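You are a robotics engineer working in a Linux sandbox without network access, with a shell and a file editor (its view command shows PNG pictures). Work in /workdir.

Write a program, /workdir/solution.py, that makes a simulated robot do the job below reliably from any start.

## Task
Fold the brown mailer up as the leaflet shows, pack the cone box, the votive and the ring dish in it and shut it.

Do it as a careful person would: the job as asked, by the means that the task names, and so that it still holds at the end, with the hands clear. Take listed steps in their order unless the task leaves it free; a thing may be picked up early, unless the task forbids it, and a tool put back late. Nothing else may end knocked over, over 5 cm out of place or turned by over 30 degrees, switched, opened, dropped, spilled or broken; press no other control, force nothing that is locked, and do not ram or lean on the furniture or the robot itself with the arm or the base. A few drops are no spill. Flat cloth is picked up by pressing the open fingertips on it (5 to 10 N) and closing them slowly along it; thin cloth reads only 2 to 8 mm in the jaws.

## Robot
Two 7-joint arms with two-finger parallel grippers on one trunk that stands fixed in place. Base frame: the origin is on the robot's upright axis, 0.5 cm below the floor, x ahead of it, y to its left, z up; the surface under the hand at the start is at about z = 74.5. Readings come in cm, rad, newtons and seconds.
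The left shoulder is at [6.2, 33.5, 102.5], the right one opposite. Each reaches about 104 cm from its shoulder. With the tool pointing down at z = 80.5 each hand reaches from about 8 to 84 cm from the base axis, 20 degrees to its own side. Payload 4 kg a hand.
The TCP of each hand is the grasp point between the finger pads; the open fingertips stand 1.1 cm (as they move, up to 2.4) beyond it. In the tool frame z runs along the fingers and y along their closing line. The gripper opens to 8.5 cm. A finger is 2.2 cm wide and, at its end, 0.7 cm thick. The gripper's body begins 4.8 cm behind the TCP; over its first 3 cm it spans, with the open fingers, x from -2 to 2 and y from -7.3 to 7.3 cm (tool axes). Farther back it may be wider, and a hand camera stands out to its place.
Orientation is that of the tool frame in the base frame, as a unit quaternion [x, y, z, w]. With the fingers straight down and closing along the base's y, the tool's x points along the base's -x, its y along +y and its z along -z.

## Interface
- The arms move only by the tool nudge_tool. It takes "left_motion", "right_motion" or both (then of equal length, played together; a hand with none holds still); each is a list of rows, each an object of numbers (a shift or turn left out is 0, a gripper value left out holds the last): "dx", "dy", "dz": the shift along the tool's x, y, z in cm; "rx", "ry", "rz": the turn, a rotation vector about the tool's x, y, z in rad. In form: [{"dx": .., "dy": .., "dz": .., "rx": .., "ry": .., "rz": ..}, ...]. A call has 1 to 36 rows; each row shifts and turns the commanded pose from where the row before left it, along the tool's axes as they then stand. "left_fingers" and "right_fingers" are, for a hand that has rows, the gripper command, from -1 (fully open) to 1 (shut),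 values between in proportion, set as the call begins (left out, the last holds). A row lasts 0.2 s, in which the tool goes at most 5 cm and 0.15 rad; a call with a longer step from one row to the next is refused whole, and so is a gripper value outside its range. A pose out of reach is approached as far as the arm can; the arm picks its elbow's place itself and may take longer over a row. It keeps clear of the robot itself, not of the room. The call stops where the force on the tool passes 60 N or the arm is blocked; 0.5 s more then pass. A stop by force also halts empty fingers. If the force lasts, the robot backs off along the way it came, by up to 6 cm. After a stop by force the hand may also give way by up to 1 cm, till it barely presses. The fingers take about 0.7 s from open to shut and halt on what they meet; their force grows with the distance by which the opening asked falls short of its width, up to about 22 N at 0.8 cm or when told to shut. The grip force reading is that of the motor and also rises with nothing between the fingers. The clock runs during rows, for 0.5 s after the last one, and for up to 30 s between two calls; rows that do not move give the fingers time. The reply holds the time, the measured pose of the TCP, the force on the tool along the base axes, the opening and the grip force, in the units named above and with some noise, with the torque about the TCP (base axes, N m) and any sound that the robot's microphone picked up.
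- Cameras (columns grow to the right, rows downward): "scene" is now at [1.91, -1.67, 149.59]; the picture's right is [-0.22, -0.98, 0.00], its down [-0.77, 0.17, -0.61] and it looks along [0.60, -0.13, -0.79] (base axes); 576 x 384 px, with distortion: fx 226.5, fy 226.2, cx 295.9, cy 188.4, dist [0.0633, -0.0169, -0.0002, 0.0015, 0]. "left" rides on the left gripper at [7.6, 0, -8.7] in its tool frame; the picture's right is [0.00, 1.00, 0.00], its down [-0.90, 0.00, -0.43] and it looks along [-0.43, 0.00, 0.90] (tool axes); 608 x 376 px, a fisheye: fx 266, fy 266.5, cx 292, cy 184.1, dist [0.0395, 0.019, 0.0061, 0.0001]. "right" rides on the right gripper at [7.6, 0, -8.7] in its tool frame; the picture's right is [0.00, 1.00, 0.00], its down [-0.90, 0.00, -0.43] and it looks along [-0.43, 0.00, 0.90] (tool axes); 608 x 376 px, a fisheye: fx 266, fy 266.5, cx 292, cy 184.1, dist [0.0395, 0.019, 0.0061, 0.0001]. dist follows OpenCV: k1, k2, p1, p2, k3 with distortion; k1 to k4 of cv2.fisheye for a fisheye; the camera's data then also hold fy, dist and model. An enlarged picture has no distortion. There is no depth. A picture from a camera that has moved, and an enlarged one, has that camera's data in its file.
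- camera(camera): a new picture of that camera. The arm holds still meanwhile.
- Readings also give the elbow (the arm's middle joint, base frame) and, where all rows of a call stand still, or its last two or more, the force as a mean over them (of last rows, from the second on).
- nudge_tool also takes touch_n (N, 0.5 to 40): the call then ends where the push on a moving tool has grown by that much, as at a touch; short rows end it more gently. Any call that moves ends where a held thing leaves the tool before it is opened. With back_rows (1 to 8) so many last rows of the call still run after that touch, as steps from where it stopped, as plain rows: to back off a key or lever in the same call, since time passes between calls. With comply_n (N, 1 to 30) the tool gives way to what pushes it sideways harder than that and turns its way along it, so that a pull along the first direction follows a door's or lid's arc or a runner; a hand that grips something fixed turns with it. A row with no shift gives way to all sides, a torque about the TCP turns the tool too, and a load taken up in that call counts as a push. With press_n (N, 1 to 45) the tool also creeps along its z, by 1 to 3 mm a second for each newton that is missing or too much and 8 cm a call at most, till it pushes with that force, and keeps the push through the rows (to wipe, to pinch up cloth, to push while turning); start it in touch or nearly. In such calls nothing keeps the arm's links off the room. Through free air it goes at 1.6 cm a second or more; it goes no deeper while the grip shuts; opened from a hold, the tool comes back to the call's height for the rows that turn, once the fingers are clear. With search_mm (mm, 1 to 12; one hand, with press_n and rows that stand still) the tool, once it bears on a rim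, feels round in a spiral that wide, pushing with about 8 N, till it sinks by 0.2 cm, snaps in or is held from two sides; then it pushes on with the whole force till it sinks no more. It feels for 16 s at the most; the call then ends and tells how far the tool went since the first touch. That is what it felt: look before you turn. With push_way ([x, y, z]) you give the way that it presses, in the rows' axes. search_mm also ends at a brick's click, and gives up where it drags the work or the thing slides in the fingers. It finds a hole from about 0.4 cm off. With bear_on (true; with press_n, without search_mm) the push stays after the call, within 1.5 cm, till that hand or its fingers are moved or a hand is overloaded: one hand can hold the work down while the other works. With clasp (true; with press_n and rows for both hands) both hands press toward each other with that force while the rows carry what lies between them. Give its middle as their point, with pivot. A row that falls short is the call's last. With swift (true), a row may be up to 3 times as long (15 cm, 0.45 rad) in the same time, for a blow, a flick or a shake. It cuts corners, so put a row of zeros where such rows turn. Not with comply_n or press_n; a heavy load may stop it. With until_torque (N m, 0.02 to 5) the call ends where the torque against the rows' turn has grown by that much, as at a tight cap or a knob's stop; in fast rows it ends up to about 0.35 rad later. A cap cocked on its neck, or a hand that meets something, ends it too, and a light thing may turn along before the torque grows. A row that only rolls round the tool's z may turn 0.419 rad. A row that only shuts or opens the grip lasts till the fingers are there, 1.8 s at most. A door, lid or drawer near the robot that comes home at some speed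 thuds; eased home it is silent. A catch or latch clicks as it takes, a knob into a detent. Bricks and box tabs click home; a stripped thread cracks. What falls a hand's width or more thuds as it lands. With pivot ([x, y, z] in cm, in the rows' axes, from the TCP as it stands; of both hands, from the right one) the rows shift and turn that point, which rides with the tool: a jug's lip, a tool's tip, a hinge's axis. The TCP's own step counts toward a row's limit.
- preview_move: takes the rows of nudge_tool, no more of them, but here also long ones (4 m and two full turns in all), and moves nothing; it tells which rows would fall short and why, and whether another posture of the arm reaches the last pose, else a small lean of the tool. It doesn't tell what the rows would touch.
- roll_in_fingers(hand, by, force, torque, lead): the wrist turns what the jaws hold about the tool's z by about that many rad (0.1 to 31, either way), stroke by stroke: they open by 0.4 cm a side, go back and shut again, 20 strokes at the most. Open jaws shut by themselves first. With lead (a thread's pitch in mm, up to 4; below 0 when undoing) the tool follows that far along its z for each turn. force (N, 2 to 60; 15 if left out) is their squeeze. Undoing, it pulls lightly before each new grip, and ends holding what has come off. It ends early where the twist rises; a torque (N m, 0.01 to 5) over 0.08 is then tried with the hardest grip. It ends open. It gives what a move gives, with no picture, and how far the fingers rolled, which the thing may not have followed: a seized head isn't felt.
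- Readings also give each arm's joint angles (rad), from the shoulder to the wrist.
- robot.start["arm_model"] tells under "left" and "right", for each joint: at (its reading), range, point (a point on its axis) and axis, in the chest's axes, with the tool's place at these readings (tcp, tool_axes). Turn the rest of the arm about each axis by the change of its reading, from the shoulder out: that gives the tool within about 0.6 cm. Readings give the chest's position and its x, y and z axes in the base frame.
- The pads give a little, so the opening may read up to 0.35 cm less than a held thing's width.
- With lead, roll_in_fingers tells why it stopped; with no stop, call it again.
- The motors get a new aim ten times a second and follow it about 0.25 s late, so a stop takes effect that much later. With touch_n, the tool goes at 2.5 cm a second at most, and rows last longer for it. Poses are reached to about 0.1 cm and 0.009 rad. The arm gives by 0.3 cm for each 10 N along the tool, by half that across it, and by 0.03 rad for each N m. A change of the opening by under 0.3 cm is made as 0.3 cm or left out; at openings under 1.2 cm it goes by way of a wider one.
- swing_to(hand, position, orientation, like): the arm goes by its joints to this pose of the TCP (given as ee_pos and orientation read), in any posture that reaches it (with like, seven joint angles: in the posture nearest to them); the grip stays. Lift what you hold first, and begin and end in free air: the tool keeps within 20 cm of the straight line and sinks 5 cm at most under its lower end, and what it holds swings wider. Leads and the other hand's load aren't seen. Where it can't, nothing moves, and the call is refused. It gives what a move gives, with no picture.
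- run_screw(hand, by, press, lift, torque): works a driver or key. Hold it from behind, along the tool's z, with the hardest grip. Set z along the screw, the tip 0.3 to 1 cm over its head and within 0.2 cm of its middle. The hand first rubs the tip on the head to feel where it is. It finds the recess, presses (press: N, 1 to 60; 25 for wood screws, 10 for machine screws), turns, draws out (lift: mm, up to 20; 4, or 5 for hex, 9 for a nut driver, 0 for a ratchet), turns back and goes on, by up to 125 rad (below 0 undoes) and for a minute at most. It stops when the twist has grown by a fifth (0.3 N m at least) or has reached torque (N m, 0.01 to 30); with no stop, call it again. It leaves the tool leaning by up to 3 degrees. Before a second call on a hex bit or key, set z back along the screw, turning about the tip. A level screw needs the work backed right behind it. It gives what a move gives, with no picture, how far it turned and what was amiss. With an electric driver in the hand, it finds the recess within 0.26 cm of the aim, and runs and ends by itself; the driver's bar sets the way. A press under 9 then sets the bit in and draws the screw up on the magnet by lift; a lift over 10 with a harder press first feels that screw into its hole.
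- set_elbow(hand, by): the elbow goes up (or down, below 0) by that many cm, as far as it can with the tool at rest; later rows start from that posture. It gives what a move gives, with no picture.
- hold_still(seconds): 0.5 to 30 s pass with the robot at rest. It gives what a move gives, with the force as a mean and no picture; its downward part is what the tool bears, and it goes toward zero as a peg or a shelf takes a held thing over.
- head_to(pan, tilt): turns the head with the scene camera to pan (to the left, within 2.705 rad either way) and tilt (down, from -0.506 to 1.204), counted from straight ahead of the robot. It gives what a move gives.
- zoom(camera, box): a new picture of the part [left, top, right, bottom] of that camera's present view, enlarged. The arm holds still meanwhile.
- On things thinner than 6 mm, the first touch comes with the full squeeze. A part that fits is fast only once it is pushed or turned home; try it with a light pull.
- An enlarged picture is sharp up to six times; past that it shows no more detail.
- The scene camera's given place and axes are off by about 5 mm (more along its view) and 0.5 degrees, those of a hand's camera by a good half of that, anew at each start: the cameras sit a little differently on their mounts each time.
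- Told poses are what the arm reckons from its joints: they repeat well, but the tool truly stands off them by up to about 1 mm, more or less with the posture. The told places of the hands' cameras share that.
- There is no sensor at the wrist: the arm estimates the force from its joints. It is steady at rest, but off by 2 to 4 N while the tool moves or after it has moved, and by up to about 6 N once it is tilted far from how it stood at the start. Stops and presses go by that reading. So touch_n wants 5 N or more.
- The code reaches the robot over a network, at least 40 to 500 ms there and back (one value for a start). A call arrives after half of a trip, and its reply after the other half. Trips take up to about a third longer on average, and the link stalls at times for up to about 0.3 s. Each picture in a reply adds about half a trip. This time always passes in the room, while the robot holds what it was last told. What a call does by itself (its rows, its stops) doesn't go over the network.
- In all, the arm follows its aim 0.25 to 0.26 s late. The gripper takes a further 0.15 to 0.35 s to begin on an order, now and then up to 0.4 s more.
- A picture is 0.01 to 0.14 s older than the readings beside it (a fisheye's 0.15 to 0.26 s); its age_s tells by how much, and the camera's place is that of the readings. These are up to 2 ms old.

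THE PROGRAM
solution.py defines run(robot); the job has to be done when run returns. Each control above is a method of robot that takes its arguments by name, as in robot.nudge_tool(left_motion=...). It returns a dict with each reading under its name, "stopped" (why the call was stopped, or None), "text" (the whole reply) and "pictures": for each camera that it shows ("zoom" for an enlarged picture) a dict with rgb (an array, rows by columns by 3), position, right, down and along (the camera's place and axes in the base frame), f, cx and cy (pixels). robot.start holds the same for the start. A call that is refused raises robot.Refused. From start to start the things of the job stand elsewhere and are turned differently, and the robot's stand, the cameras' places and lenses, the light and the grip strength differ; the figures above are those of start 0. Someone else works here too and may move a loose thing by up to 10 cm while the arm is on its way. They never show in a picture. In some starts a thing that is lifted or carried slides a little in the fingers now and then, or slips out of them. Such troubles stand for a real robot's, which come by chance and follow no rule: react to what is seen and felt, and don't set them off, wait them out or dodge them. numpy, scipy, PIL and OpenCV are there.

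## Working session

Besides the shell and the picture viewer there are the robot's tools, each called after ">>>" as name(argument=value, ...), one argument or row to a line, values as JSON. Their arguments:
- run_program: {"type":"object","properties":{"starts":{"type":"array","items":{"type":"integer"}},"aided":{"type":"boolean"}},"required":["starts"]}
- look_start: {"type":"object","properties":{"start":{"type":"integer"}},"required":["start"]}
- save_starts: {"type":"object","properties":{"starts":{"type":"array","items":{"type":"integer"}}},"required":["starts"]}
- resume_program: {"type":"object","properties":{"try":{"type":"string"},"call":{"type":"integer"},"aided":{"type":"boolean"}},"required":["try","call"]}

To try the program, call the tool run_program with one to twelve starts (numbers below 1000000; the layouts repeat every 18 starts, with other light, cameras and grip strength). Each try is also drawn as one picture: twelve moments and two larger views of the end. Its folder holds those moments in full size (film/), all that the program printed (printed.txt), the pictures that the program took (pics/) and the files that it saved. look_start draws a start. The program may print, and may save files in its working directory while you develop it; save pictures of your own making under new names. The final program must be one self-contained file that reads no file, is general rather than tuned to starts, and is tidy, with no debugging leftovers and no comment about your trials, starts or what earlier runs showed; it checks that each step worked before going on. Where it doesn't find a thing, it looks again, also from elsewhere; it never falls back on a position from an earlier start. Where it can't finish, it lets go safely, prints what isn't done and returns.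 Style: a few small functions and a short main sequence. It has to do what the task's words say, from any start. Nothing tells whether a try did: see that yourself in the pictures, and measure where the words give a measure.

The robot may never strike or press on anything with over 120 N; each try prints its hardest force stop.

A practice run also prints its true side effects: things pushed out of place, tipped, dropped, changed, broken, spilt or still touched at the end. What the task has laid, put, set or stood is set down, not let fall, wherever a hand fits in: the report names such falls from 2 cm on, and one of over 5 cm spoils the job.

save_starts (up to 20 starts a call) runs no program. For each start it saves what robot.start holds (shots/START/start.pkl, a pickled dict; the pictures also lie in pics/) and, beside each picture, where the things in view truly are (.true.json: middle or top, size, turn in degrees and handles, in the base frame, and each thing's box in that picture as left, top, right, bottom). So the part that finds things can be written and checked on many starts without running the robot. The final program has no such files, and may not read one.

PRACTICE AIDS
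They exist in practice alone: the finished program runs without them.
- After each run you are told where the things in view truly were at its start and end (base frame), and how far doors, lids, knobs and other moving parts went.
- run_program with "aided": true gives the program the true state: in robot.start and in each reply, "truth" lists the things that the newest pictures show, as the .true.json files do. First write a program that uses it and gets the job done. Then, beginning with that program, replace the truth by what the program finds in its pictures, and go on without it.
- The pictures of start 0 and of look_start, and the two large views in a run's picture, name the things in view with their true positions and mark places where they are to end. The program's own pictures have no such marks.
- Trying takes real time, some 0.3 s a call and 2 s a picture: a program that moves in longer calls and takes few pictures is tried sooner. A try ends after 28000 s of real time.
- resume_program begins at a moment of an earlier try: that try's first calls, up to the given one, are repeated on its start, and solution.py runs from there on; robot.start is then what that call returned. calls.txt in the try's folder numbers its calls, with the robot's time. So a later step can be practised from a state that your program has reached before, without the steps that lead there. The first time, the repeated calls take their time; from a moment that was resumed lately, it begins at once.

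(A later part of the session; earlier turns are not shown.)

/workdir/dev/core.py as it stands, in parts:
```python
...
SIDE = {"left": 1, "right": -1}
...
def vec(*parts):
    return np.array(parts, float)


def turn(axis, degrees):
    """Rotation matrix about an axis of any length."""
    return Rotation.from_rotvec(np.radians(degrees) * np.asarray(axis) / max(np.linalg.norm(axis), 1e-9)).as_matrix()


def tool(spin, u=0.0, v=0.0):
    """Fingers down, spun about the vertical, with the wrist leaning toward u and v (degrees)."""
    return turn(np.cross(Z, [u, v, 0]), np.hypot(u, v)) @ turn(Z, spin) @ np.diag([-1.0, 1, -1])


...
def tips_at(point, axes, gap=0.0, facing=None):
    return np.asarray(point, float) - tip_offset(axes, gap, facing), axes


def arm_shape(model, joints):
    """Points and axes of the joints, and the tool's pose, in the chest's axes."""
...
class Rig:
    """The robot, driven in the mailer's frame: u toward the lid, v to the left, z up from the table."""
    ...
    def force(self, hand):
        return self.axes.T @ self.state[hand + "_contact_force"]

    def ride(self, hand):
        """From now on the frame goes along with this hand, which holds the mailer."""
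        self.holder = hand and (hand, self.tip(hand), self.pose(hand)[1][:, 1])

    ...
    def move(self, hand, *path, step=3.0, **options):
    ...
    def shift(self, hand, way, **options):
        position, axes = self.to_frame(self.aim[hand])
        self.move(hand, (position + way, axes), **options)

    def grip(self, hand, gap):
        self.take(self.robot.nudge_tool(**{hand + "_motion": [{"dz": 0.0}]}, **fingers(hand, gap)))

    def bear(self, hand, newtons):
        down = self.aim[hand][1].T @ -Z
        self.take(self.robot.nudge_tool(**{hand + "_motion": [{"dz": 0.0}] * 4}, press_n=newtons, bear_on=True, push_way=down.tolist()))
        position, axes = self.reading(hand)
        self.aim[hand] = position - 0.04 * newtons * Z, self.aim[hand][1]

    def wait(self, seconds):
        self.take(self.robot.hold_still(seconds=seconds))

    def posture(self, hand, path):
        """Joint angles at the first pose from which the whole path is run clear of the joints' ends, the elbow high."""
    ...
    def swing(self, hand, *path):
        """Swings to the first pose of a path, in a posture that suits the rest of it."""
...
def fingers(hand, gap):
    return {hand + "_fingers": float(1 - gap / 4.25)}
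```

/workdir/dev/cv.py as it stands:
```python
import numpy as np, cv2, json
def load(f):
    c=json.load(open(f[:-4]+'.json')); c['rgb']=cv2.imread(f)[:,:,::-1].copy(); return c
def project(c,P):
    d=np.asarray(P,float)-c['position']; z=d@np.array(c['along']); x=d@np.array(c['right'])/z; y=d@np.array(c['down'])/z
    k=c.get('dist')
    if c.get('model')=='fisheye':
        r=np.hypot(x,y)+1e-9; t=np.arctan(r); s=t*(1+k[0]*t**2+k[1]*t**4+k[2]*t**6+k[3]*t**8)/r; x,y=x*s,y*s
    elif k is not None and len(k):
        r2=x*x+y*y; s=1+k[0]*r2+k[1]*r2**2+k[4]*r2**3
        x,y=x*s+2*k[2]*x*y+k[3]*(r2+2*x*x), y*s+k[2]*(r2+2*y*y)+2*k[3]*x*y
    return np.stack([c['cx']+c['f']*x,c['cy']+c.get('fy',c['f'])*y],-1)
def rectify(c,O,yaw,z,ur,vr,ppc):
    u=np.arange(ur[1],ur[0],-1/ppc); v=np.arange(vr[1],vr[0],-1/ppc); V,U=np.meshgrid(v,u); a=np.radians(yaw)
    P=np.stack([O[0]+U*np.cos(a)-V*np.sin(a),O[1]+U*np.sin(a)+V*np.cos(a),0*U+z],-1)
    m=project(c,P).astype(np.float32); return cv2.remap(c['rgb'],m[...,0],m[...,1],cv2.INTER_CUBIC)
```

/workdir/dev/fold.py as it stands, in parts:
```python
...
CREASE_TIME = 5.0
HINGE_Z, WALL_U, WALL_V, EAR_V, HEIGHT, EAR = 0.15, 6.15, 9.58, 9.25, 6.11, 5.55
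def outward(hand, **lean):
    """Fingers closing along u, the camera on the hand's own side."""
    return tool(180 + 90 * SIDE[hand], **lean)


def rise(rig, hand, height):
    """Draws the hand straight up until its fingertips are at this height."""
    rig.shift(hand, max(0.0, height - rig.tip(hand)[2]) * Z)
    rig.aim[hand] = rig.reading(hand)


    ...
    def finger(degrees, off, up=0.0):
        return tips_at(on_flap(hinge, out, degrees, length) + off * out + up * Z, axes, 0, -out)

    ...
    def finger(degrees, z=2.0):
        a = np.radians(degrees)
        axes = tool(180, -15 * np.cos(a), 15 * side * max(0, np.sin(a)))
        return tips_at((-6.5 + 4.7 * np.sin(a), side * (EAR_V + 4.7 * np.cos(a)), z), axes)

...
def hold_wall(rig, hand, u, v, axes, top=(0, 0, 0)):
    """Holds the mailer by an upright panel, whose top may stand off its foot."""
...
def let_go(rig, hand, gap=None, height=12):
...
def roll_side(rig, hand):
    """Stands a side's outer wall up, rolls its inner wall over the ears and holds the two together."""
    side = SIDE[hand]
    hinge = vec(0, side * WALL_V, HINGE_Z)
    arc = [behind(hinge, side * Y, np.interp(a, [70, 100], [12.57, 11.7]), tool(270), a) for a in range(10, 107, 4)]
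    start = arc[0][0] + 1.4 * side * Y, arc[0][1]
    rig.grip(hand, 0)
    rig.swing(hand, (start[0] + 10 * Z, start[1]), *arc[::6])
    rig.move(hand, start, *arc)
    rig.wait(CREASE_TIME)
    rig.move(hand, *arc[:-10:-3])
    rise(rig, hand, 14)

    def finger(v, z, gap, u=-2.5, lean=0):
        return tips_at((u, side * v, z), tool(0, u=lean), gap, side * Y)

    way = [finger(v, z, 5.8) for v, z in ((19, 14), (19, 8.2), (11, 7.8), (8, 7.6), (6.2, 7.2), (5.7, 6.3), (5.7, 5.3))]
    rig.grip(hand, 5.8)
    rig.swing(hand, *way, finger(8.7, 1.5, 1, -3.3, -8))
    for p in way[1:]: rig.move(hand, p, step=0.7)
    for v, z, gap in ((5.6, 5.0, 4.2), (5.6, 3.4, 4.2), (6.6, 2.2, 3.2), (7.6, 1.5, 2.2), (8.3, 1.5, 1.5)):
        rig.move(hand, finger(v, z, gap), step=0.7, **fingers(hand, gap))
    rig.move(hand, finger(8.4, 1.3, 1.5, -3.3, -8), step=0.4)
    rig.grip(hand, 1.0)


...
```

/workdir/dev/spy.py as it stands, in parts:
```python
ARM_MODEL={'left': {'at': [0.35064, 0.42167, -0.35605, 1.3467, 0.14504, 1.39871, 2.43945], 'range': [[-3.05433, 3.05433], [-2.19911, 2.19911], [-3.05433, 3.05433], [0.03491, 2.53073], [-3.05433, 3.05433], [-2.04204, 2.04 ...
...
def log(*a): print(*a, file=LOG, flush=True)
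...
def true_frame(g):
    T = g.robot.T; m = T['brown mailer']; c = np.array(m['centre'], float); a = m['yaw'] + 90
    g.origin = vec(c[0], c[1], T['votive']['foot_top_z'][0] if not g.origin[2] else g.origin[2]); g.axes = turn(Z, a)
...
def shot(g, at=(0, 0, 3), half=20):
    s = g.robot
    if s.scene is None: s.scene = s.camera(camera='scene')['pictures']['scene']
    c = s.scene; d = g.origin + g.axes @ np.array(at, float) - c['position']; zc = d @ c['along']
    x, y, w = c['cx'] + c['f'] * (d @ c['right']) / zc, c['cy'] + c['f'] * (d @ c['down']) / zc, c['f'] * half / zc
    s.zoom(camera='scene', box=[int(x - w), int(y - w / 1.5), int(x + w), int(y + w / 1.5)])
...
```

>>> resume_program(
  try="045_start0",
  call=169,
  aided=true,
)

```text
start 0: the program ran to its end; ended at 477 s after 19 calls; force stops 0; side effects: mailer is still touched; mailer left back ear is still touched; mailer right roll is still touched; mailer right inner is still touched; mailer left side is still touched; picture: runs/052_start0/film.png
truly, at the start (base frame, cm): brown mailer middle [46.7, -16.1, 74.7], turned -86.0 degrees; cone box middle [60.7, -36.4, 75.5], turned -120.0 degrees; brown mailer inside top [47.1, -16.1, 74.8], turned -86.0 degrees; votive middle [53.0, 10.9, 75.6], turned -176.0 degrees; ring dish middle [70.8, -34.3, 75.4], turned 152.0 degrees; drain pin middle [47.6, 18.8, 77.3], turned -89.0 degrees; drain pin middle [42.8, 18.7, 77.3], turned -89.0 degrees; brown mailer left inner wall middle [45.2, 3.2, 74.7], turned to 0.0 degrees (shut 90.0, open 0.0); drain pin middle [52.4, 18.9, 77.3], turned -89.0 degrees; brown mailer left wall top middle [45.5, -0.1, 74.7], turned to 0.0 degrees (shut 90.0, open 0.0); pin block middle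 [47.6, 18.8, 75.6], turned -89.0 degrees; brown mailer left outer wall middle [45.7, -3.5, 74.7], turned to 0.0 degrees (shut 90.0, open 0.0); brown mailer left back ear middle [54.8, -3.5, 74.7], turned to 0.0 degrees (shut 90.0, open 0.0); brown mailer left front ear middle [36.7, -4.8, 74.7], turned to -0.0 degrees (shut 90.0, open 0.0); brown mailer right inner wall middle [48.1, -35.4, 74.7], turned to 0.0 degrees (shut 90.0, open 0.0); planter core middle [45.4, 26.2, 76.7], turned 91.0 degrees
truly, at the end (base frame, cm): brown mailer middle [47.6, -16.9, 74.7], turned -88.0 degrees; cone box middle [60.7, -36.4, 75.5], turned -120.0 degrees; brown mailer inside top [48.0, -16.9, 74.8], turned -88.0 degrees; votive middle [53.0, 10.9, 75.6], turned -176.0 degrees; ring dish middle [70.8, -34.3, 75.4], turned 152.0 degrees; brown mailer left back ear middle [50.6, -7.6, 77.5], turned to 90.9 degrees (shut 90.0, open 0.0); brown mailer right outer wall middle [48.0, -26.5, 77.7], turned to 90.4 degrees (shut 90.0, open 0.0); brown mailer right inner wall middle [48.0, -25.2, 78.1], turned to 102.4 degrees (shut 90.0, open 0.0); brown mailer right wall top middle [48.0, -26.1, 80.9], turned to 64.2 degrees (shut 90.0, open 0.0); brown mailer left outer wall middle [47.1, -4.3, 74.7], turned to 0.1 degrees (shut 90.0, open 0.0); brown mailer left front ear middle [43.5, -7.7, 77.9], turned to 86.4 degrees (shut 90.0, open 0.0); brown mailer right front ear middle [44.2, -26.3, 77.9], turned to 90.2 degrees (shut 90.0, open 0.0); brown mailer left wall top middle [47.0, -0.9, 74.7], turned to 0.5 degrees (shut 90.0, open 0.0); brown mailer back wall middle [53.7, -16.7, 77.7], turned to 91.0 degrees (shut 90.0, open 0.0); brown mailer right lid wing middle [54.1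, -27.4, 86.9], turned to 0.1 degrees (shut 90.0, open 0.0); brown mailer left inner wall middle [46.9, 2.2, 75.8], turned to 21.8 degrees (shut 90.0, open 0.0)
truly, parts that move: brown mailer left inner wall turns from 90 (shut) to 0 (open) degrees: 0 at the start, 0 to 21.8 on the way, 21.8 at the end; brown mailer left wall top turns from 90 (shut) to 0 (open) degrees: 0 at the start, 0 to 0.5 on the way, 0.5 at the end; brown mailer left outer wall turns from 90 (shut) to 0 (open) degrees: 0 at the start, 0 to 0.6 on the way, 0.1 at the end; brown mailer left back ear turns from 90 (shut) to 0 (open) degrees: 0 at the start, 0 to 91 on the way, 90.9 at the end; brown mailer left front ear turns from 90 (shut) to 0 (open) degrees: -0 at the start, -0 to 86.4 on the way, 86.4 at the end; brown mailer right inner wall turns from 90 (shut) to 0 (open) degrees: 0 at the start, 0 to 122.4 on the way, 102.4 at the end; brown mailer right front ear turns from 90 (shut) to 0 (open) degrees: 90 at the start, 89.6 to 90.2 on the way, 90.2 at the end; brown mailer right outer wall turns from 90 (shut) to 0 (open) degrees: 90.4 at the start, 89.9 to 90.4 on the way, 90.4 at the end
```

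```bash
cd /workdir; dev/l | cut -c1-200; tail -1 runs/052*/joints.txt
```

```text
/workdir/runs/052_start0
170 trial W l[2.2,9.2,0.5]w0.32 F[-1,4,30] r[-3.2,-9.1,1.3]w1.16 F[-0,0,1] bw=91 fw=82 lbe=91 lfe=86 liw=22 rfe=90 riw=121 row=90 rwt=56 M=0.0,0.0,0.2y0t0
171 trial G r[-3.2,-9.1,1.3]w1.51 F[0,1,0] riw=120 rwt=54
172 trial  r[3.5,-8.9,2.0]w1.59 F[-2,2,0] riw=122 rwt=50
173 trial  r[3.3,-9.1,2.0]w1.57 F[-1,3,1] low=1 rwt=51 M=0.0,0.0,0.2y0t1
174 trial G r[3.3,-9.1,2.0]w1.16 F[-1,-1,2] riw=121 rwt=56 M=0.0,0.0,0.2y-1t1
175 push  r[3.3,-9.1,1.8]w1.11 F[-0,-3,3] low=0 M=0.0,0.0,0.2y0t0
    z 1.81 top 56.3 grip 3.9
176 push  r[3.3,-9.2,1.7]w1.11 F[0,-4,7] riw=120 rwt=57
    z 1.75 top 56.8 grip 4.0
177 push  r[3.3,-9.2,1.4]w1.11 F[-0,-3,7]
    z 1.41 top 57.2 grip 3.6
178 push  r[3.3,-9.1,1.3]w1.08 F[-1,-3,13] rwt=58
    z 1.34 top 57.7 grip 3.1
179 push  r[3.3,-9.1,1.3]w1.08 F[-2,-4,18] riw=119 rwt=59
    z 1.29 top 59.0 grip 3.6
180 push  r[3.3,-9.2,1.2]w1.08 F[-4,-4,24] riw=114 rwt=64
    z 1.22 top 64.0 grip 3.5
181 push  r[3.3,-9.1,1.1]w1.11 F[-4,-4,28] riw=109 rwt=69
    z 1.14 top 68.9 grip 4.1
182 push  r[3.3,-9.1,1.1]w1.11 F[-5,-5,33]
    z 1.12 top 69.3 grip 3.2
183 push  r[3.3,-9.1,1.1]w1.11 F[-6,-6,40] rwt=70
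    z 1.09 top 69.5 grip 3.9
184 push  r[3.3,-9.1,1.1]w1.08 F[-7,-6,46]
    z 1.08 top 69.6 grip 3.7
185 trial W l[2.2,9.2,0.5]w0.32 F[1,2,29] r[3.3,-9.1,1.1]w1.11 F[-7,-6,46] riw=108
186 trial  r[3.2,-9.1,1.1]w1.11 F[2,-4,2] riw=109 rwt=69
187 trial G r[3.2,-9.0,1.3]w3.00 F[2,-4,4] riw=102 rwt=64
188 trial W l[2.2,9.2,0.5]w0.32 F[0,3,31] r[3.2,-9.0,1.3]w3.00 F[2,-4,4]
188 trial W l 0.85,0.87,0.01,1.49,0.25,0.65,2.06 e 28,9,130 r -0.09,0.76,-0.42,2.43,-0.54,-0.70,-2.71 e 35,-36,133
```

```bash
cd /workdir
python3 - <<'E'
s=open('/workdir/dev/fold.py').read()
a=s.index("    for p in way[1:]: rig.move(hand, p, step=0.7)")
s=s[:a]+'''    rig.move(hand, *way[1:], step=0.7)
    for v, z, gap in ((5.6, 5.0, 4.8), (5.6, 3.4, 4.1), (6.6, 2.2, 3.2), (7.5, 1.8, 2.3), (8.2, 1.8, 1.5)):
        rig.move(hand, finger(v - 0.2, z, gap), step=0.7)
        rig.grip(hand, gap)


def lock_side(rig, hand):
    """Leans the hand over till its palm can press the pinched wall's tabs into the floor."""
    axes = tool(0, u=-36)
    rig.move(hand, *[tips_at((3.5, SIDE[hand] * v, z), axes, 1.5) for v, z in ((9.0, 2.0), (9.2, 1.5))], step=0.4)
    rig.grip(hand, 0.65)
    log(rig.state[hand+'_grasp_force'])
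    for _ in range(14):
        rig.shift(hand, -0.3 * Z, step=0.2)
        if "click" in rig.state["text"] or rig.force(hand)[2] > 50:
            break
'''
open('/workdir/dev/fold.py','w').write(s)
E
cat > dev/t2.py <<'E'
def trial(g):
    g.wait(0.5); true_frame(g); g.ride('left')
    g.grip('right',1.5)
    lock_side(g,'right')
    g.grip('right',0)
    g.bear('right',30); g.ride('right')
    let_go(g,'left',3)
    roll_side(g,'left')
    lock_side(g,'left')
    let_go(g,'left',3)
    let_go(g,'right',3)
    shot(g)
E
dev/b t2 169
```

```text
(no output)
```

>>> resume_program(
  try="045_start0",
  call=169,
  aided=true,
)

```text
start 0: the program ran to its end; ended at 567 s after 54 calls; force stops 0; side effects: none; picture: runs/053_start0/film.png
truly, at the start (base frame, cm): brown mailer middle [46.7, -16.1, 74.7], turned -86.0 degrees; cone box middle [60.7, -36.4, 75.5], turned -120.0 degrees; brown mailer inside top [47.1, -16.1, 74.8], turned -86.0 degrees; votive middle [53.0, 10.9, 75.6], turned -176.0 degrees; ring dish middle [70.8, -34.3, 75.4], turned 152.0 degrees; drain pin middle [47.6, 18.8, 77.3], turned -89.0 degrees; drain pin middle [42.8, 18.7, 77.3], turned -89.0 degrees; brown mailer left inner wall middle [45.2, 3.2, 74.7], turned to 0.0 degrees (shut 90.0, open 0.0); drain pin middle [52.4, 18.9, 77.3], turned -89.0 degrees; brown mailer left wall top middle [45.5, -0.1, 74.7], turned to 0.0 degrees (shut 90.0, open 0.0); pin block middle [47.6, 18.8, 75.6], turned -89.0 degrees; brown mailer left outer wall middle [45.7, -3.5, 74.7], turned to 0.0 degrees (shut 90.0, open 0.0); brown mailer left back ear middle [54.8, -3.5, 74.7], turned to 0.0 degrees (shut 90.0, open 0.0); brown mailer left front ear middle [36.7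, -4.8, 74.7], turned to -0.0 degrees (shut 90.0, open 0.0); brown mailer right inner wall middle [48.1, -35.4, 74.7], turned to 0.0 degrees (shut 90.0, open 0.0); planter core middle [45.4, 26.2, 76.7], turned 91.0 degrees
truly, at the end (base frame, cm): brown mailer middle [48.1, -16.3, 74.7], turned -87.0 degrees; cone box middle [60.7, -36.4, 75.5], turned -120.0 degrees; brown mailer inside top [48.5, -16.3, 74.8], turned -87.0 degrees; votive middle [53.0, 10.9, 75.6], turned -176.0 degrees; ring dish middle [70.8, -34.3, 75.4], turned 152.0 degrees; brown mailer right lid wing middle [55.0, -26.7, 86.9], turned to 0.1 degrees (shut 90.0, open 0.0); brown mailer left lid wing middle [53.9, -5.3, 86.9], turned to 0.1 degrees (shut 90.0, open 0.0); brown mailer right wall top middle [48.6, -25.6, 80.7], turned to 93.6 degrees (shut 90.0, open 0.0); brown mailer left wall top middle [47.7, -7.1, 80.8], turned to 78.5 degrees (shut 90.0, open 0.0); brown mailer lid middle [54.4, -16.0, 86.8], turned to -1.1 degrees (shut 90.0, open 0.0); brown mailer right outer wall middle [48.6, -25.9, 77.7], turned to 89.6 degrees (shut 90.0, open 0.0); brown mailer left inner wall middle [47.7, -7.4, 77.9], turned to 100.7 degrees (shut 90.0, open 0.0); brown mailer right inner wall middle [48.6, -25.2, 77.7], turned to 85.7 degrees (shut 90.0, open 0.0); brown mailer left outer wall middle [47.7, -6.7, 77.7], turned to 89.6 degrees (shut 90.0, open 0.0); brown mailer left back ear middle [51.1, -6.9, 77.6], turned to 89.6 degrees (shut 90.0, open 0.0); brown mailer right front ear middle [45.1, -25.7, 77.6], turned to 89.5 degrees (shut 90.0, open 0.0)
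truly, parts that move: brown mailer left inner wall turns from 90 (shut) to 0 (open) degrees: 0 at the start, 0 to 133 on the way, 100.7 at the end; brown mailer left wall top turns from 90 (shut) to 0 (open) degrees: 0 at the start, 0 to 79.8 on the way, 78.5 at the end; brown mailer left outer wall turns from 90 (shut) to 0 (open) degrees: 0 at the start, 0 to 90.5 on the way, 89.6 at the end; brown mailer left back ear turns from 90 (shut) to 0 (open) degrees: 0 at the start, 0 to 91 on the way, 89.6 at the end; brown mailer left front ear turns from 90 (shut) to 0 (open) degrees: -0 at the start, -0 to 90.1 on the way, 89.5 at the end; brown mailer right inner wall turns from 90 (shut) to 0 (open) degrees: 0 at the start, 0 to 122.3 on the way, 85.7 at the end; brown mailer right front ear turns from 90 (shut) to 0 (open) degrees: 90 at the start, 89.5 to 90 on the way, 89.5 at the end; brown mailer right outer wall turns from 90 (shut) to 0 (open) degrees: 90.4 at the start, 89.6 to 90.5 on the way, 89.6 at the end
```

```bash
cd /workdir; dev/l | cut -c1-200; tail -1 runs/053*/joints.txt
```

```text
/workdir/runs/053_start0
170 trial W l[2.2,9.2,0.5]w0.32 F[-1,4,30] r[-3.2,-9.1,1.3]w1.16 F[-0,0,1] bw=91 fw=82 lbe=91 lfe=86 liw=22 rfe=90 riw=121 row=90 rwt=56 M=0.0,0.0,0.2y0t0
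171 trial G r[-3.2,-9.1,1.3]w1.51 F[0,1,0] riw=120 rwt=54
172 lock_side  r[3.5,-9.1,1.6]w1.57 F[-0,2,2] riw=122 rwt=51 M=0.2,0.0,0.2y0t0
173 lock_side G r[3.3,-9.2,1.5]w0.97 F[0,-3,2] rwt=57 M=0.0,0.0,0.2y0t0
8.8
174 lock_side  r[3.3,-9.2,1.5]w0.92 F[-1,-4,6] riw=120 rwt=59
175 lock_side  r[3.3,-9.2,1.5]w0.92 F[-3,-5,13] rwt=60
176 lock_side  r[3.3,-9.2,1.4]w0.92 F[-4,-5,19] riw=119 rwt=61
177 lock_side  r[3.3,-9.2,1.4]w0.92 F[-5,-5,24] riw=118 rwt=62
178 lock_side  r[3.3,-9.3,1.3]w0.92 F[-5,-6,30] riw=114 rwt=66
179 lock_side  r[3.3,-9.3,1.3]w0.92 F[-5,-6,34] riw=109 rwt=71
180 lock_side  r[3.4,-9.2,1.2]w0.97 F[-6,-6,39] riw=101 rwt=80
   ! heard: click, click
181 trial G r[3.3,-9.2,1.1]w0.97 F[-4,-6,39] riw=94 rwt=86
182 trial P r[3.3,-9.2,1.1]w0.97 F[-2,-6,32] riw=93 rwt=87
183 let_go  l[2.2,9.2,0.5]w0.32 F[-1,4,30] rwt=88
184 let_go G l[2.1,9.2,0.5]w3.00 F[0,1,-0] bw=90 riw=92 rwt=89 M=0.0,0.0,0.2y1t0
185 rise  l[2.0,9.5,9.7]w3.00 F[0,1,-1] fw=88 l=-1 riw=91 M=0.0,0.0,0.2y0t0
186 roll_side G l[2.1,9.5,9.6]w0.00 F[0,1,-1] riw=90 rwt=90 M=0.0,0.2,0.2y0t0
187 roll_side S l[0.0,24.2,10.6]w0.00 F[-0,-1,-1] riw=89 rwt=92
188 roll_side  l[0.0,7.9,10.2]w0.00 F[1,3,1] lfe=89 liw=40 low=86 lwt=9 riw=88 M=0.0,0.0,0.2y0t0
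189 roll_side W l[0.1,7.9,10.3]w0.00 F[0,1,0] r[3.4,-9.2,0.8]w0.97 F[4,-5,31] lfe=90 liw=33 low=90 lwt=7 rwt=93
190 roll_side  l[0.0,12.4,10.9]w0.00 F[-1,1,0] lfe=88 liw=26 low=70 lwt=3
191 rise  l[0.1,12.5,14.0]w0.00 F[1,0,-3] liw=23 lwt=1
192 roll_side G l[0.1,12.5,14.5]w5.83 F[-1,2,-1]
193 roll_side S l[-2.5,21.8,14.0]w5.83 F[-1,1,-1] riw=87 M=0.2,0.0,0.2y0t0
194 roll_side  l[-2.5,8.5,5.7]w6.32 F[2,1,5] lfe=90 liw=62 low=89 lwt=30 rwt=94
195 roll_side  l[-2.5,7.7,5.4]w6.32 F[-0,2,3] liw=61 low=90 lwt=29
196 roll_side G l[-2.5,7.7,5.1]w5.16 F[-1,1,2] liw=79 lwt=30
197 roll_side  l[-2.5,7.5,3.7]w5.16 F[-0,2,3] liw=99 lwt=31
198 roll_side G l[-2.5,7.7,3.3]w4.16 F[0,2,0] liw=106 lwt=28
199 roll_side  l[-2.5,8.0,2.3]w4.13 F[0,0,2] lbe=89 lfe=89 liw=116 low=88
200 roll_side G l[-2.4,8.1,2.2]w3.32 F[-0,3,0] lbe=90 lfe=90 liw=123 low=90 lwt=27
201 roll_side  l[-2.5,8.4,1.9]w3.24 F[-0,-1,1] liw=127 low=89
202 roll_side G l[-2.5,8.5,1.8]w2.59 F[0,2,-0] liw=130 low=90 lwt=28
203 roll_side  l[-2.5,8.7,1.8]w2.35 F[1,-1,-1] liw=133
   ! stopped in row 1 (left hand): the held thing left the tool; the commanded pose is now the measured one
204 roll_side  l[-2.5,8.7,1.9]w2.35 F[1,-2,-3]
205 roll_side G l[-2.5,8.8,1.8]w1.92 F[1,2,0] liw=131 lwt=35 riw=86
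206 lock_side  l[3.1,8.8,1.7]w1.59 F[-5,2,5] liw=127 lwt=44 M=1.2,0.0,0.2y-3t0
207 lock_side G l[2.2,9.4,1.5]w1.08 F[-4,4,3] liw=123 lwt=56 M=0.2,0.2,0.2y0t0
9.7
208 lock_side  l[2.4,9.3,1.5]w1.05 F[-3,6,7] liw=121 lwt=59 M=0.5,0.0,0.2y-1t0
209 lock_side  l[2.4,9.3,1.4]w1.05 F[-5,6,12] liw=120 lwt=60
210 lock_side  l[2.5,9.3,1.4]w1.05 F[-6,6,17] liw=119 lwt=61 M=0.2,0.0,0.2y-1t0
211 lock_side  l[2.5,9.3,1.4]w1.05 F[-7,7,22] liw=118 lwt=62 rwt=95 M=0.5,0.0,0.2y-1t0
212 lock_side  l[2.5,9.3,1.3]w1.05 F[-6,8,25] liw=114 lwt=66
213 lock_side  l[2.5,9.3,1.3]w1.05 F[-7,8,30] liw=110 lwt=70
214 lock_side  l[2.5,9.3,1.2]w1.05 F[-8,10,35] liw=105 lwt=75
215 lock_side  l[2.5,9.3,1.1]w1.00 F[-9,9,37] liw=101 lwt=80
   ! heard: click, click
216 let_go  l[2.3,9.4,1.2]w1.05 F[-1,5,4] liw=100
217 let_go G l[2.5,9.3,1.3]w3.05 F[1,-0,-1] liw=101 lwt=78 M=0.2,0.2,0.2y0t0
218 rise  l[2.9,9.2,12.0]w3.05 F[1,1,-1] M=0.2,0.0,0.2y0t0
219 let_go  r[3.3,-9.1,0.9]w0.92 F[-2,-4,12] M=0.2,0.2,0.2y0t0
220 let_go G r[3.3,-9.1,0.9]w3.05 F[-0,-2,13] M=0.5,0.2,0.2y0t0
221 rise  r[3.2,-9.1,11.6]w3.05 F[-0,-1,0] rwt=94 M=0.2,0.2,0.2y0t0
221 rise  l 1.38,0.71,0.56,1.69,0.35,0.52,1.80 e 12,6,134 r 0.07,0.36,-0.21,2.35,-0.90,-0.23,-2.39 e 21,-33,142
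```

```bash
cd /workdir
cat >> dev/fold.py <<'E'


LID_HINGE, LID = vec(6.35, 0, 6.26), 11.9
FLAP_HINGE = vec(6.85, 0, 18.15)


def fold_flap(rig, hand):
    """Turns the tuck flap over by its side edge, then squeezes it against the lid."""
    def grasp(degrees, v=5.9):
        R = turn(Y, -degrees)
        return tips_at(FLAP_HINGE + R @ vec(0, v, 3.8), R @ tool(90, v=80))

    rig.grip(hand, 4)
    rig.swing(hand, grasp(0, 12), grasp(0), grasp(60), grasp(120))
    rig.move(hand, grasp(0))
    rig.grip(hand, 0)
    for b in (0, 40, 80): rig.move(hand, *[grasp(a) for a in range(b + 5, b + 41, 5)])
    rig.wait(3)
    rig.move(hand, *[grasp(a) for a in range(110, 69, -10)])
    rig.grip(hand, 3)
    rig.move(hand, grasp(70, 12))
    rig.shift(hand, 8 * Z)

    def finger(ahead, up, gap):
        return tips_at(FLAP_HINGE + (-ahead, 3, up), outward(hand), gap, X)

    rig.grip(hand, 6)
    rig.swing(hand, finger(4.2, 8, 6), finger(0, -4, 0))
    for ahead, up, gap in ((4.2, 2, 6), (4.2, -2.2, 6), (3.8, -2.6, 4.5), (3, -3.6, 4.5), (2.2, -3.8, 3), (1.2, -4.1, 1.6), (0.3, -4.2, 0)):
        rig.move(hand, finger(ahead, up, gap), step=0.7)
        rig.grip(hand, gap)
    rig.wait(CREASE_TIME)
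    rig.move(hand, finger(3.5, -4, 6), finger(4.2, -2, 6), finger(4.2, 6, 6), step=0.3, **fingers(hand, 6))


def fold_wing(rig, hand):
    side = SIDE[hand]

    def finger(degrees, z=9.6):
        a = np.radians(degrees)
        out, back = vec(-np.sin(a), side * np.cos(a), 0), vec(np.cos(a), side * np.sin(a), 0)
        axes = tool(0, np.interp(degrees, [0, 90, 140], [8, -15, -35]), side * np.interp(degrees, [0, 90, 160], [15, 25, 10]))
        return tips_at(vec(6.5, 8.5 * side, z) + 3.4 * out + 1.2 * back, axes)

    rig.grip(hand, 0)
    rig.swing(hand, finger(-30, 21), *[finger(a) for a in range(-30, 171, 40)])
    rig.move(hand, finger(-30))
    for b in range(-30, 170, 40): rig.move(hand, *[finger(a) for a in range(b + 5, b + 41, 5)])
    rig.wait(CREASE_TIME)
    rig.move(hand, *[finger(a) for a in range(160, 49, -10)])
    rise(rig, hand, 22)
E
cat > dev/t2.py <<'E'
def trial(g):
    g.wait(0.5); true_frame(g)
    g.move('left',tips_at((-2,16,24),tool(0,u=-10)))
    hold_wall(g,'right',-WALL_U,-4,outward('right',v=-22))
    fold_flap(g,'left')
    shot(g,(0,0,10))
    fold_wing(g,'left')
    shot(g,(0,0,10))
E
dev/b t2 221
```

```text
(no output)
```

>>> resume_program(
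  try="053_start0",
  call=221,
  aided=true,
)

```text
start 0: the program ran to its end; ended at 596 s after 11 calls; force stops 0; side effects: mailer front is still touched; mailer flap is still touched; mailer left dust is still touched; picture: runs/054_start0/film.png
truly, at the start (base frame, cm): brown mailer middle [46.7, -16.1, 74.7], turned -86.0 degrees; cone box middle [60.7, -36.4, 75.5], turned -120.0 degrees; brown mailer inside top [47.1, -16.1, 74.8], turned -86.0 degrees; votive middle [53.0, 10.9, 75.6], turned -176.0 degrees; ring dish middle [70.8, -34.3, 75.4], turned 152.0 degrees; drain pin middle [47.6, 18.8, 77.3], turned -89.0 degrees; drain pin middle [42.8, 18.7, 77.3], turned -89.0 degrees; brown mailer left inner wall middle [45.2, 3.2, 74.7], turned to 0.0 degrees (shut 90.0, open 0.0); drain pin middle [52.4, 18.9, 77.3], turned -89.0 degrees; brown mailer left wall top middle [45.5, -0.1, 74.7], turned to 0.0 degrees (shut 90.0, open 0.0); pin block middle [47.6, 18.8, 75.6], turned -89.0 degrees; brown mailer left outer wall middle [45.7, -3.5, 74.7], turned to 0.0 degrees (shut 90.0, open 0.0); brown mailer left back ear middle [54.8, -3.5, 74.7], turned to 0.0 degrees (shut 90.0, open 0.0); brown mailer left front ear middle [36.7, -4.8, 74.7], turned to -0.0 degrees (shut 90.0, open 0.0); brown mailer right inner wall middle [48.1, -35.4, 74.7], turned to 0.0 degrees (shut 90.0, open 0.0); planter core middle [45.4, 26.2, 76.7], turned 91.0 degrees
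truly, at the end (base frame, cm): brown mailer middle [39.3, -9.1, 80.7], turned -54.0 degrees; cone box middle [60.7, -36.4, 75.5], turned -120.0 degrees; brown mailer inside top [39.7, -9.0, 80.9], turned -54.0 degrees; votive middle [53.0, 10.9, 75.6], turned -176.0 degrees; ring dish middle [70.8, -34.3, 75.4], turned 152.0 degrees; brown mailer tuck flap middle [54.8, -5.8, 91.0], turned to -118.6 degrees (shut 90.0, open 0.0); brown mailer right front ear middle [41.5, -18.7, 77.7], turned to 89.5 degrees (shut 90.0, open 0.0); brown mailer front wall middle [34.5, -13.7, 82.2], turned to 90.5 degrees (shut 90.0, open 0.0); brown mailer right inner wall middle [44.2, -16.9, 78.6], turned to 86.1 degrees (shut 90.0, open 0.0); brown mailer lid middle [50.3, -8.3, 90.1], turned to -62.7 degrees (shut 90.0, open 0.0); brown mailer right outer wall middle [44.5, -17.4, 78.2], turned to 89.6 degrees (shut 90.0, open 0.0); brown mailer right wall top middle [44.8, -18.7, 80.9], turned to 93.2 degrees (shut 90.0, open 0.0); brown mailer right lid wing middle [55.7, -15.7, 84.5], turned to 0.1 degrees (shut 90.0, open 0.0); brown mailer left lid wing middle [45.0, -1.0, 95.8], turned to 2.0 degrees (shut 90.0, open 0.0); brown mailer back wall middle [45.0, -7.7, 84.3], turned to 91.2 degrees (shut 90.0, open 0.0); brown mailer left front ear middle [32.2, -5.9, 87.5], turned to 89.6 degrees (shut 90.0, open 0.0)
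truly, parts that move: brown mailer left inner wall turns from 90 (shut) to 0 (open) degrees: 0 at the start, 0 to 133 on the way, 100.7 at the end; brown mailer left wall top turns from 90 (shut) to 0 (open) degrees: 0 at the start, 0 to 79.8 on the way, 78.5 at the end; brown mailer left outer wall turns from 90 (shut) to 0 (open) degrees: 0 at the start, 0 to 90.5 on the way, 89.7 at the end; brown mailer left back ear turns from 90 (shut) to 0 (open) degrees: 0 at the start, 0 to 91 on the way, 89.6 at the end; brown mailer left front ear turns from 90 (shut) to 0 (open) degrees: -0 at the start, -0 to 90.1 on the way, 89.6 at the end; brown mailer right inner wall turns from 90 (shut) to 0 (open) degrees: 0 at the start, 0 to 122.3 on the way, 86.1 at the end; brown mailer right front ear turns from 90 (shut) to 0 (open) degrees: 90 at the start, 89.5 to 90 on the way, 89.5 at the end; brown mailer right outer wall turns from 90 (shut) to 0 (open) degrees: 90.4 at the start, 89.6 to 90.5 on the way, 89.6 at the end
```

```bash
cd /workdir; dev/l | cut -c1-200
```

```text
/workdir/runs/054_start0
222 trial W l[2.6,8.8,11.9]w3.05 F[0,2,0] r[3.0,-9.4,11.5]w3.05 F[-1,-1,0] lbe=90 liw=101 low=90 lwt=78 l=-1 rfe=90 riw=86 row=90 rwt=94 M=0.0,0.0,0.2y0t0
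223 trial  l[-2.0,15.9,24.1]w3.05 F[0,0,-1] bw=90 fw=89 tf=-1
224 hold_wall G r[2.9,-9.3,11.7]w3.56 F[-1,-2,-0]
225 hold_wall S r[-6.1,-4.0,11.1]w3.56 F[1,-1,0]
226 hold_wall  r[-6.3,-4.1,1.4]w3.56 F[-1,0,3] lfe=90
227 hold_wall G r[-6.2,-4.1,1.3]w1.65 F[-0,1,2]
228 clamp T r[-6.2,-4.0,0.7]w1.65 F[-0,-1,4]
229 clamp G r[-6.2,-4.1,0.7]w0.27 F[0,-1,3]
230 clamp P r[-6.2,-4.0,0.6]w0.32 F[-5,-4,31]
231 fold_flap G l[-2.1,16.0,24.2]w4.05 F[-0,1,-0]
232 fold_flap S l[9.7,9.3,14.8]w4.13 F[3,2,-0] bw=91 fw=91 llw=1 l=-65 rwt=93 tf=-114 M=-8.5,7.8,6.2y34t34
   ! stopped (right hand): the arm was blocked; the commanded pose is now the measured one
Traceback (most recent call last):
  File "solution.py", line 516, in run
    try: trial(g)
         ~~~~~^^^
  File "solution.py", line 522, in trial
    fold_flap(g,'left')
    ~~~~~~~~~^^^^^^^^^^
  File "solution.py", line 429, in fold_flap
    rig.swing(hand, grasp(0, 12), grasp(0), grasp(60), grasp(120))
    ~~~~~~~~~^^^^^^^^^^^^^^^^^^^^^^^^^^^^^^^^^^^^^^^^^^^^^^^^^^^^^
  File "solution.py", line 202, in swing
    raise Trouble(f"the {hand} arm was stopped: {self.state['stopped']}")
<run_path>.Trouble: the left arm was stopped: stopped (right hand): the arm was blocked; the commanded pose is now the measured one
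```

```bash
cd /workdir
tail -3 runs/054_start0/joints.txt; tail -3 runs/054_start0/calls.txt; grep ' S ' runs/044_start0/joints.txt | cut -c1-130
cat > tmp/q.py <<'E'
import sys,re,time; sys.path.insert(0,'dev')
exec(open('dev/core.py').read()); exec(open('dev/fold.py').read()); exec(open('dev/spy.py').readline())
np.set_printoptions(precision=2,suppress=True)
class R_: start={'arm_model':ARM_MODEL,'chest position':[0,0,102.47],**{h+k:v for h in SIDE for k,v in (('_ee_pos',[0,0,0]),('_orientation',[0,0,0,1]))}}
g=Rig(R_); g.origin=vec(48.1,-16.3,74.5); g.axes=turn(Z,3)
def grasp(degrees, v=5.9):
        R = turn(Y, -degrees)
        return tips_at(FLAP_HINGE + R @ vec(0, v, 3.8), R @ tool(90, v=80))
t=time.time()
q=g.posture('left',[grasp(0,12),grasp(0),grasp(60),grasp(120)]); print(q,time.time()-t)
E
python3 tmp/q.py
```

```text
230 clamp P l 0.95,0.43,0.25,1.45,0.02,1.15,2.36 e 17,19,141 r -0.05,0.67,-0.05,2.13,-0.81,0.50,-0.75 e 32,-35,135
231 fold_flap G l 0.95,0.43,0.25,1.45,0.02,1.15,2.36 e 17,19,141 r -0.05,0.67,-0.05,2.13,-0.81,0.50,-0.75 e 32,-35,135
232 fold_flap S l -0.39,1.18,-1.19,1.79,-2.45,-0.12,-1.07 e 42,48,119 r -0.11,0.67,-0.15,2.18,-0.84,0.60,-0.66 e 32,-37,136
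230 584.9 s nudge_tool
231 586.0 s nudge_tool
232 595.7 s swing_to
2 hold_down S l 0.35,0.42,-0.36,1.35,0.14,1.40,2.44 e 22,28,141 r 0.18,0.64,0.13,1.63,-0.53,0.94,-1.25 e 31,-29,136
7 pry S l 1.07,0.72,0.01,1.39,-0.01,1.02,-1.12 e 20,9,134 r 0.14,0.84,0.06,1.67,-0.62,0.73,-1.10 e 37,-29,130
25 fold_front_ear S l 0.98,0.56,0.01,1.72,0.15,0.79,-1.12 e 19,15,138 r 0.13,0.84,0.05,1.69,-0.64,0.68,-1.09 e 37,-29,131
39 pry S l 0.58,0.81,0.02,1.22,-0.02,1.12,-2.18 e 32,17,132 r 0.13,0.84,0.05,1.69,-0.64,0.68,-1.08 e 37,-29,131
53 pry S l 0.58,0.57,0.03,1.70,-0.02,0.88,-2.18 e 25,21,138 r 0.13,0.84,0.05,1.69,-0.64,0.68,-1.08 e 37,-29,131
68 hold_down S l 0.64,0.86,-0.01,1.19,-0.34,0.89,-2.09 e 32,14,130 r 0.21,0.54,0.35,1.63,-0.22,1.02,-1.30 e 27,-29,138
73 fold_front_ear S l 0.62,1.02,-0.03,1.21,-0.38,0.72,-2.01 e 36,13,124 r 0.21,0.23,0.07,2.31,-0.01,0.47,-0.06 e 16,-32,143
87 pry S l 0.62,1.02,-0.03,1.21,-0.38,0.73,-2.01 e 36,12,124 r 0.09,0.65,0.13,1.53,-0.10,0.96,-1.43 e 32,-31,136
101 pry S l 0.62,1.02,-0.03,1.21,-0.38,0.72,-2.01 e 36,12,124 r -0.14,0.50,0.05,1.83,-0.04,0.81,1.85 e 26,-36,139
116 hold_wall S l 0.87,0.64,0.04,1.56,-0.27,0.74,-2.31 e 23,14,136 r -0.13,0.50,0.07,1.82,-0.04,0.82,1.86 e 26,-36,139
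123 raise_back_wall S l 0.82,0.82,-0.03,1.61,-0.30,0.51,-2.22 e 28,11,131 r 0.46,0.94,0.72,1.12,-0.52,1.53,-2.87 e 37,-19,127
136 hold_wall S l 0.73,0.79,-0.05,1.22,0.04,1.12,2.31 e 29,14,132 r 0.64,0.68,0.67,1.99,-0.72,0.63,-2.59 e 28,-18,135
[ 0.09  0.86  0.    1.79 -1.61  1.35 -3.64] 0.031281471252441406
```

```bash
cd /workdir; cat > tmp/q.py <<'E'
import sys,re,time,glob; sys.path.insert(0,'dev')
exec(open('dev/core.py').read()); exec(open('dev/spy.py').readline())
np.set_printoptions(precision=2,suppress=True,linewidth=200)
def dls(m,p,R,q):
    for _ in range(10):
        P,ax,t,S=arm_shape(m,q); e=np.r_[(p-t)/100,Rotation.from_matrix(R@S.T).as_rotvec()]
        J=np.hstack([np.cross(ax,t-P)/100,ax]).T
        q=q+J.T@np.linalg.solve(J@J.T+1e-6*np.eye(6),e)
    return q
for run in ('044','045','052','053'):
    L=[(l.split()[:3],[np.array(q.split(','),float) for q in re.findall(r' [lr] ([-\d.,]+) e',l)]) for l in open(glob.glob(f'runs/{run}*/joints.txt')[0])]
    for (n0,a),(n,b) in zip(L,L[1:]):
        if n[2]=='S': continue
        for h,q0,q1 in zip(SIDE,a,b):
            if np.abs(q1-q0).max()<0.25: continue
            m=ARM_MODEL[h]; _,_,p0,R0=arm_shape(m,q0); _,_,p1,R1=arm_shape(m,q1); r=Rotation.from_matrix(R0.T@R1).as_rotvec(); q=q0
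            for k in np.linspace(0,1,20): q=dls(m,p0+k*(p1-p0),R0@Rotation.from_rotvec(k*r).as_matrix(),q)
            print(run,n[0],h,'dq3 true %.2f pred %.2f'%(q1[2]-q0[2],q[2]-q0[2]),'q3 %.2f'%q0[2], 'err %.2f'%np.abs(q-q1).max())
E
python3 tmp/q.py; python3 -c "
import pickle
for s in (0,3,8,10,16):
    d=pickle.load(open(f'/workdir/shots/{s}/start.pkl','rb')); print(s,d['chest position'],d['left_joint angles'],d['right_joint angles'],d['left_ee_pos'],d['right_ee_pos'],d['head pan, tilt'])
print(d.keys())"
```

```text
044 28 left dq3 true -0.24 pred -0.24 q3 0.13 err 0.00
044 33 left dq3 true 0.31 pred 0.29 q3 -0.40 err 0.04
044 35 left dq3 true 0.00 pred -0.01 q3 -0.14 err 0.01
044 48 left dq3 true 0.03 pred 0.01 q3 0.04 err 0.02
044 50 left dq3 true -0.03 pred -0.01 q3 0.07 err 0.02
044 65 right dq3 true 0.22 pred 0.22 q3 0.13 err 0.00
044 74 right dq3 true -0.04 pred -0.04 q3 0.07 err 0.00
044 75 right dq3 true -0.15 pred -0.15 q3 0.03 err 0.02
044 76 right dq3 true -0.28 pred -0.27 q3 -0.12 err 0.02
044 77 right dq3 true -0.01 pred -0.01 q3 -0.40 err 0.00
044 81 right dq3 true -0.05 pred -0.06 q3 -0.33 err 0.04
044 82 right dq3 true -0.10 pred -0.10 q3 -0.38 err 0.00
044 83 right dq3 true 0.23 pred 0.27 q3 -0.48 err 0.04
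044 134 left dq3 true 0.06 pred 0.05 q3 -0.02 err 0.01
044 137 left dq3 true -0.01 pred 0.02 q3 -0.05 err 0.03
045 150 right dq3 true -0.02 pred -0.02 q3 0.06 err 0.00
045 167 right dq3 true -0.12 pred -0.12 q3 0.55 err 0.01
045 176 left dq3 true 0.02 pred 0.04 q3 -0.58 err 0.02
045 190 left dq3 true -0.01 pred -0.02 q3 -0.58 err 0.02
045 196 left dq3 true -0.01 pred 0.00 q3 0.05 err 0.01
052 172 right dq3 true -0.85 pred -0.86 q3 0.43 err 0.01
053 172 right dq3 true -0.86 pred -0.88 q3 0.43 err 0.02
053 188 left dq3 true 0.02 pred 0.00 q3 0.03 err 0.02
053 194 left dq3 true 0.01 pred 0.00 q3 -0.00 err 0.01
053 206 left dq3 true 0.59 pred 0.60 q3 0.02 err 0.04
053 221 right dq3 true 0.21 pred 0.22 q3 -0.42 err 0.01
0 [0.01, -0.0, 102.47] [0.351, 0.422, -0.356, 1.347, 0.145, 1.398, 2.44] [0.639, 0.419, 1.274, 1.503, -0.398, 1.517, -2.51] [45.4, 7.15, 104.73] [46.33, -41.38, 107.69] [-0.22, 0.915]
3 [-0.0, -0.0, 102.47] [-0.12, 0.555, -0.789, 1.349, 0.391, 1.396, 2.482] [0.635, 0.531, 1.178, 1.524, -0.492, 1.417, -2.571] [51.65, 16.85, 102.33] [50.6, -37.05, 102.45] [-0.129, 0.934]
8 [0.0, -0.01, 102.46] [0.857, 0.38, 0.051, 1.375, -0.019, 1.386, 2.337] [-2.335, -0.742, -1.325, 1.988, -0.724, 1.422, -1.918] [37.58, -1.22, 104.8] [36.27, -40.44, 97.09] [-0.342, 1.065]
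10 [-0.01, 0.01, 102.48] [0.021, 0.473, 0.632, 1.333, -0.276, 1.422, -2.541] [0.489, 0.515, -0.246, 1.4, 0.127, 1.241, 2.396] [51.54, 50.23, 103.99] [45.89, -3.12, 98.22] [0.298, 0.866]
16 [-0.02, -0.01, 102.49] [0.888, 0.433, 0.024, 1.229, -0.01, 1.48, 2.274] [0.084, 0.241, 0.654, 1.855, -0.162, 1.1, -2.51] [37.38, -4.65, 106.84] [39.36, -48.83, 97.97] [-0.365, 0.995]
dict_keys(['stopped', 'text', 'time_s', 'left_ee_pos', 'left_orientation', 'left_contact_force', 'left_torque', 'left_gripper_width', 'left_grasp_force', 'left_joint angles', 'left_elbow', 'right_ee_pos', 'right_orientation', 'right_contact_force', 'right_torque', 'right_gripper_width', 'right_grasp_force', 'right_joint angles', 'right_elbow', 'chest position', 'chest axes', 'head pan, tilt', 'pictures', 'arm_model'])
```

```bash
cd /workdir; cp dev/core.py tmp/core_old.py; cp dev/fold.py tmp/fold_old.py
cat > tmp/q.py <<'E'
exec(open('tmp/core_old.py').read()); exec(open('dev/spy.py').readline())
np.set_printoptions(precision=2,suppress=True,linewidth=200)
a=vec(0.95,0.43,0.25,1.45,0.02,1.15,2.36); b=vec(-0.39,1.18,-1.19,1.79,-2.45,-0.12,-1.07)
O=vec(48.1,-16.3,74.5); A=turn(Z,3)
for k in (0,.25,.5,.75,1,1.05,1.1,1.15,1.2):
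    _,_,t,R=arm_shape(ARM_MODEL['left'],a+k*(b-a)); print(k,(t+[0,0,102.47]-O)@A,(A.T@R)[:,2],(A.T@R)[:,0])
E
python3 tmp/q.py; cat dev/top.py
```

```text
0 [-2.45 16.02 26.43] [ 0.17  0.   -0.99] [-0.99  0.01 -0.17]
0.25 [-6.98  1.99 18.84] [-0.16 -0.5  -0.85] [-0.26 -0.81  0.52]
0.5 [ 0.21 -3.52 19.27] [-0.04 -0.83 -0.55] [ 0.98 -0.13  0.12]
0.75 [10.1   2.58 17.01] [ 0.22 -0.85 -0.48] [ 0.    0.49 -0.87]
1 [ 9.38 11.17 16.2 ] [ 0.17 -0.84 -0.51] [-0.97 -0.23  0.07]
1.05 [ 8.08 12.47 17.49] [ 0.12 -0.87 -0.48] [-0.87 -0.33  0.37]
1.1 [ 6.61 13.72 19.47] [ 0.08 -0.9  -0.44] [-0.68 -0.37  0.64]
1.15 [ 5.04 15.02 22.16] [ 0.03 -0.93 -0.37] [-0.43 -0.35  0.84]
1.2 [ 3.45 16.51 25.54] [-0.01 -0.96 -0.29] [-0.14 -0.28  0.95]
import sys,pickle; sys.path.insert(0,'dev')
from cv import *
out=[]
for i in range(18):
    d=pickle.load(open(f'shots/{i}/start.pkl','rb'))
    T={t['name']:t for t in json.load(open(f'shots/{i}/pics/000_scene.true.json'))['things']}
    z=T['brown mailer']['foot_top_z'][0]; s=2.6
    im=rectify(d['pictures']['scene'],(0,0),0,z,(-5,105),(-70,55),s).copy()
    P=lambda x,y:(int((55-y)*s),int((105-x)*s))
    for y in (33.5,-33.5): cv2.circle(im,P(6.2,y),int(5*s),(255,0,0),1)
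    cv2.circle(im,P(0,0),int(4*s),(255,0,0),1)
    for x in range(0,105,10):
        for y in range(-70,55,10): cv2.circle(im,P(x,y),1,(255,255,0),-1)
    cv2.putText(im,str(i),(5,20),0,0.7,(255,0,0),2); out.append(im)
cv2.imwrite('tmp/a.png',np.vstack([np.hstack(out[k:k+6]) for k in (0,6,12)])[:,:,::-1])
```

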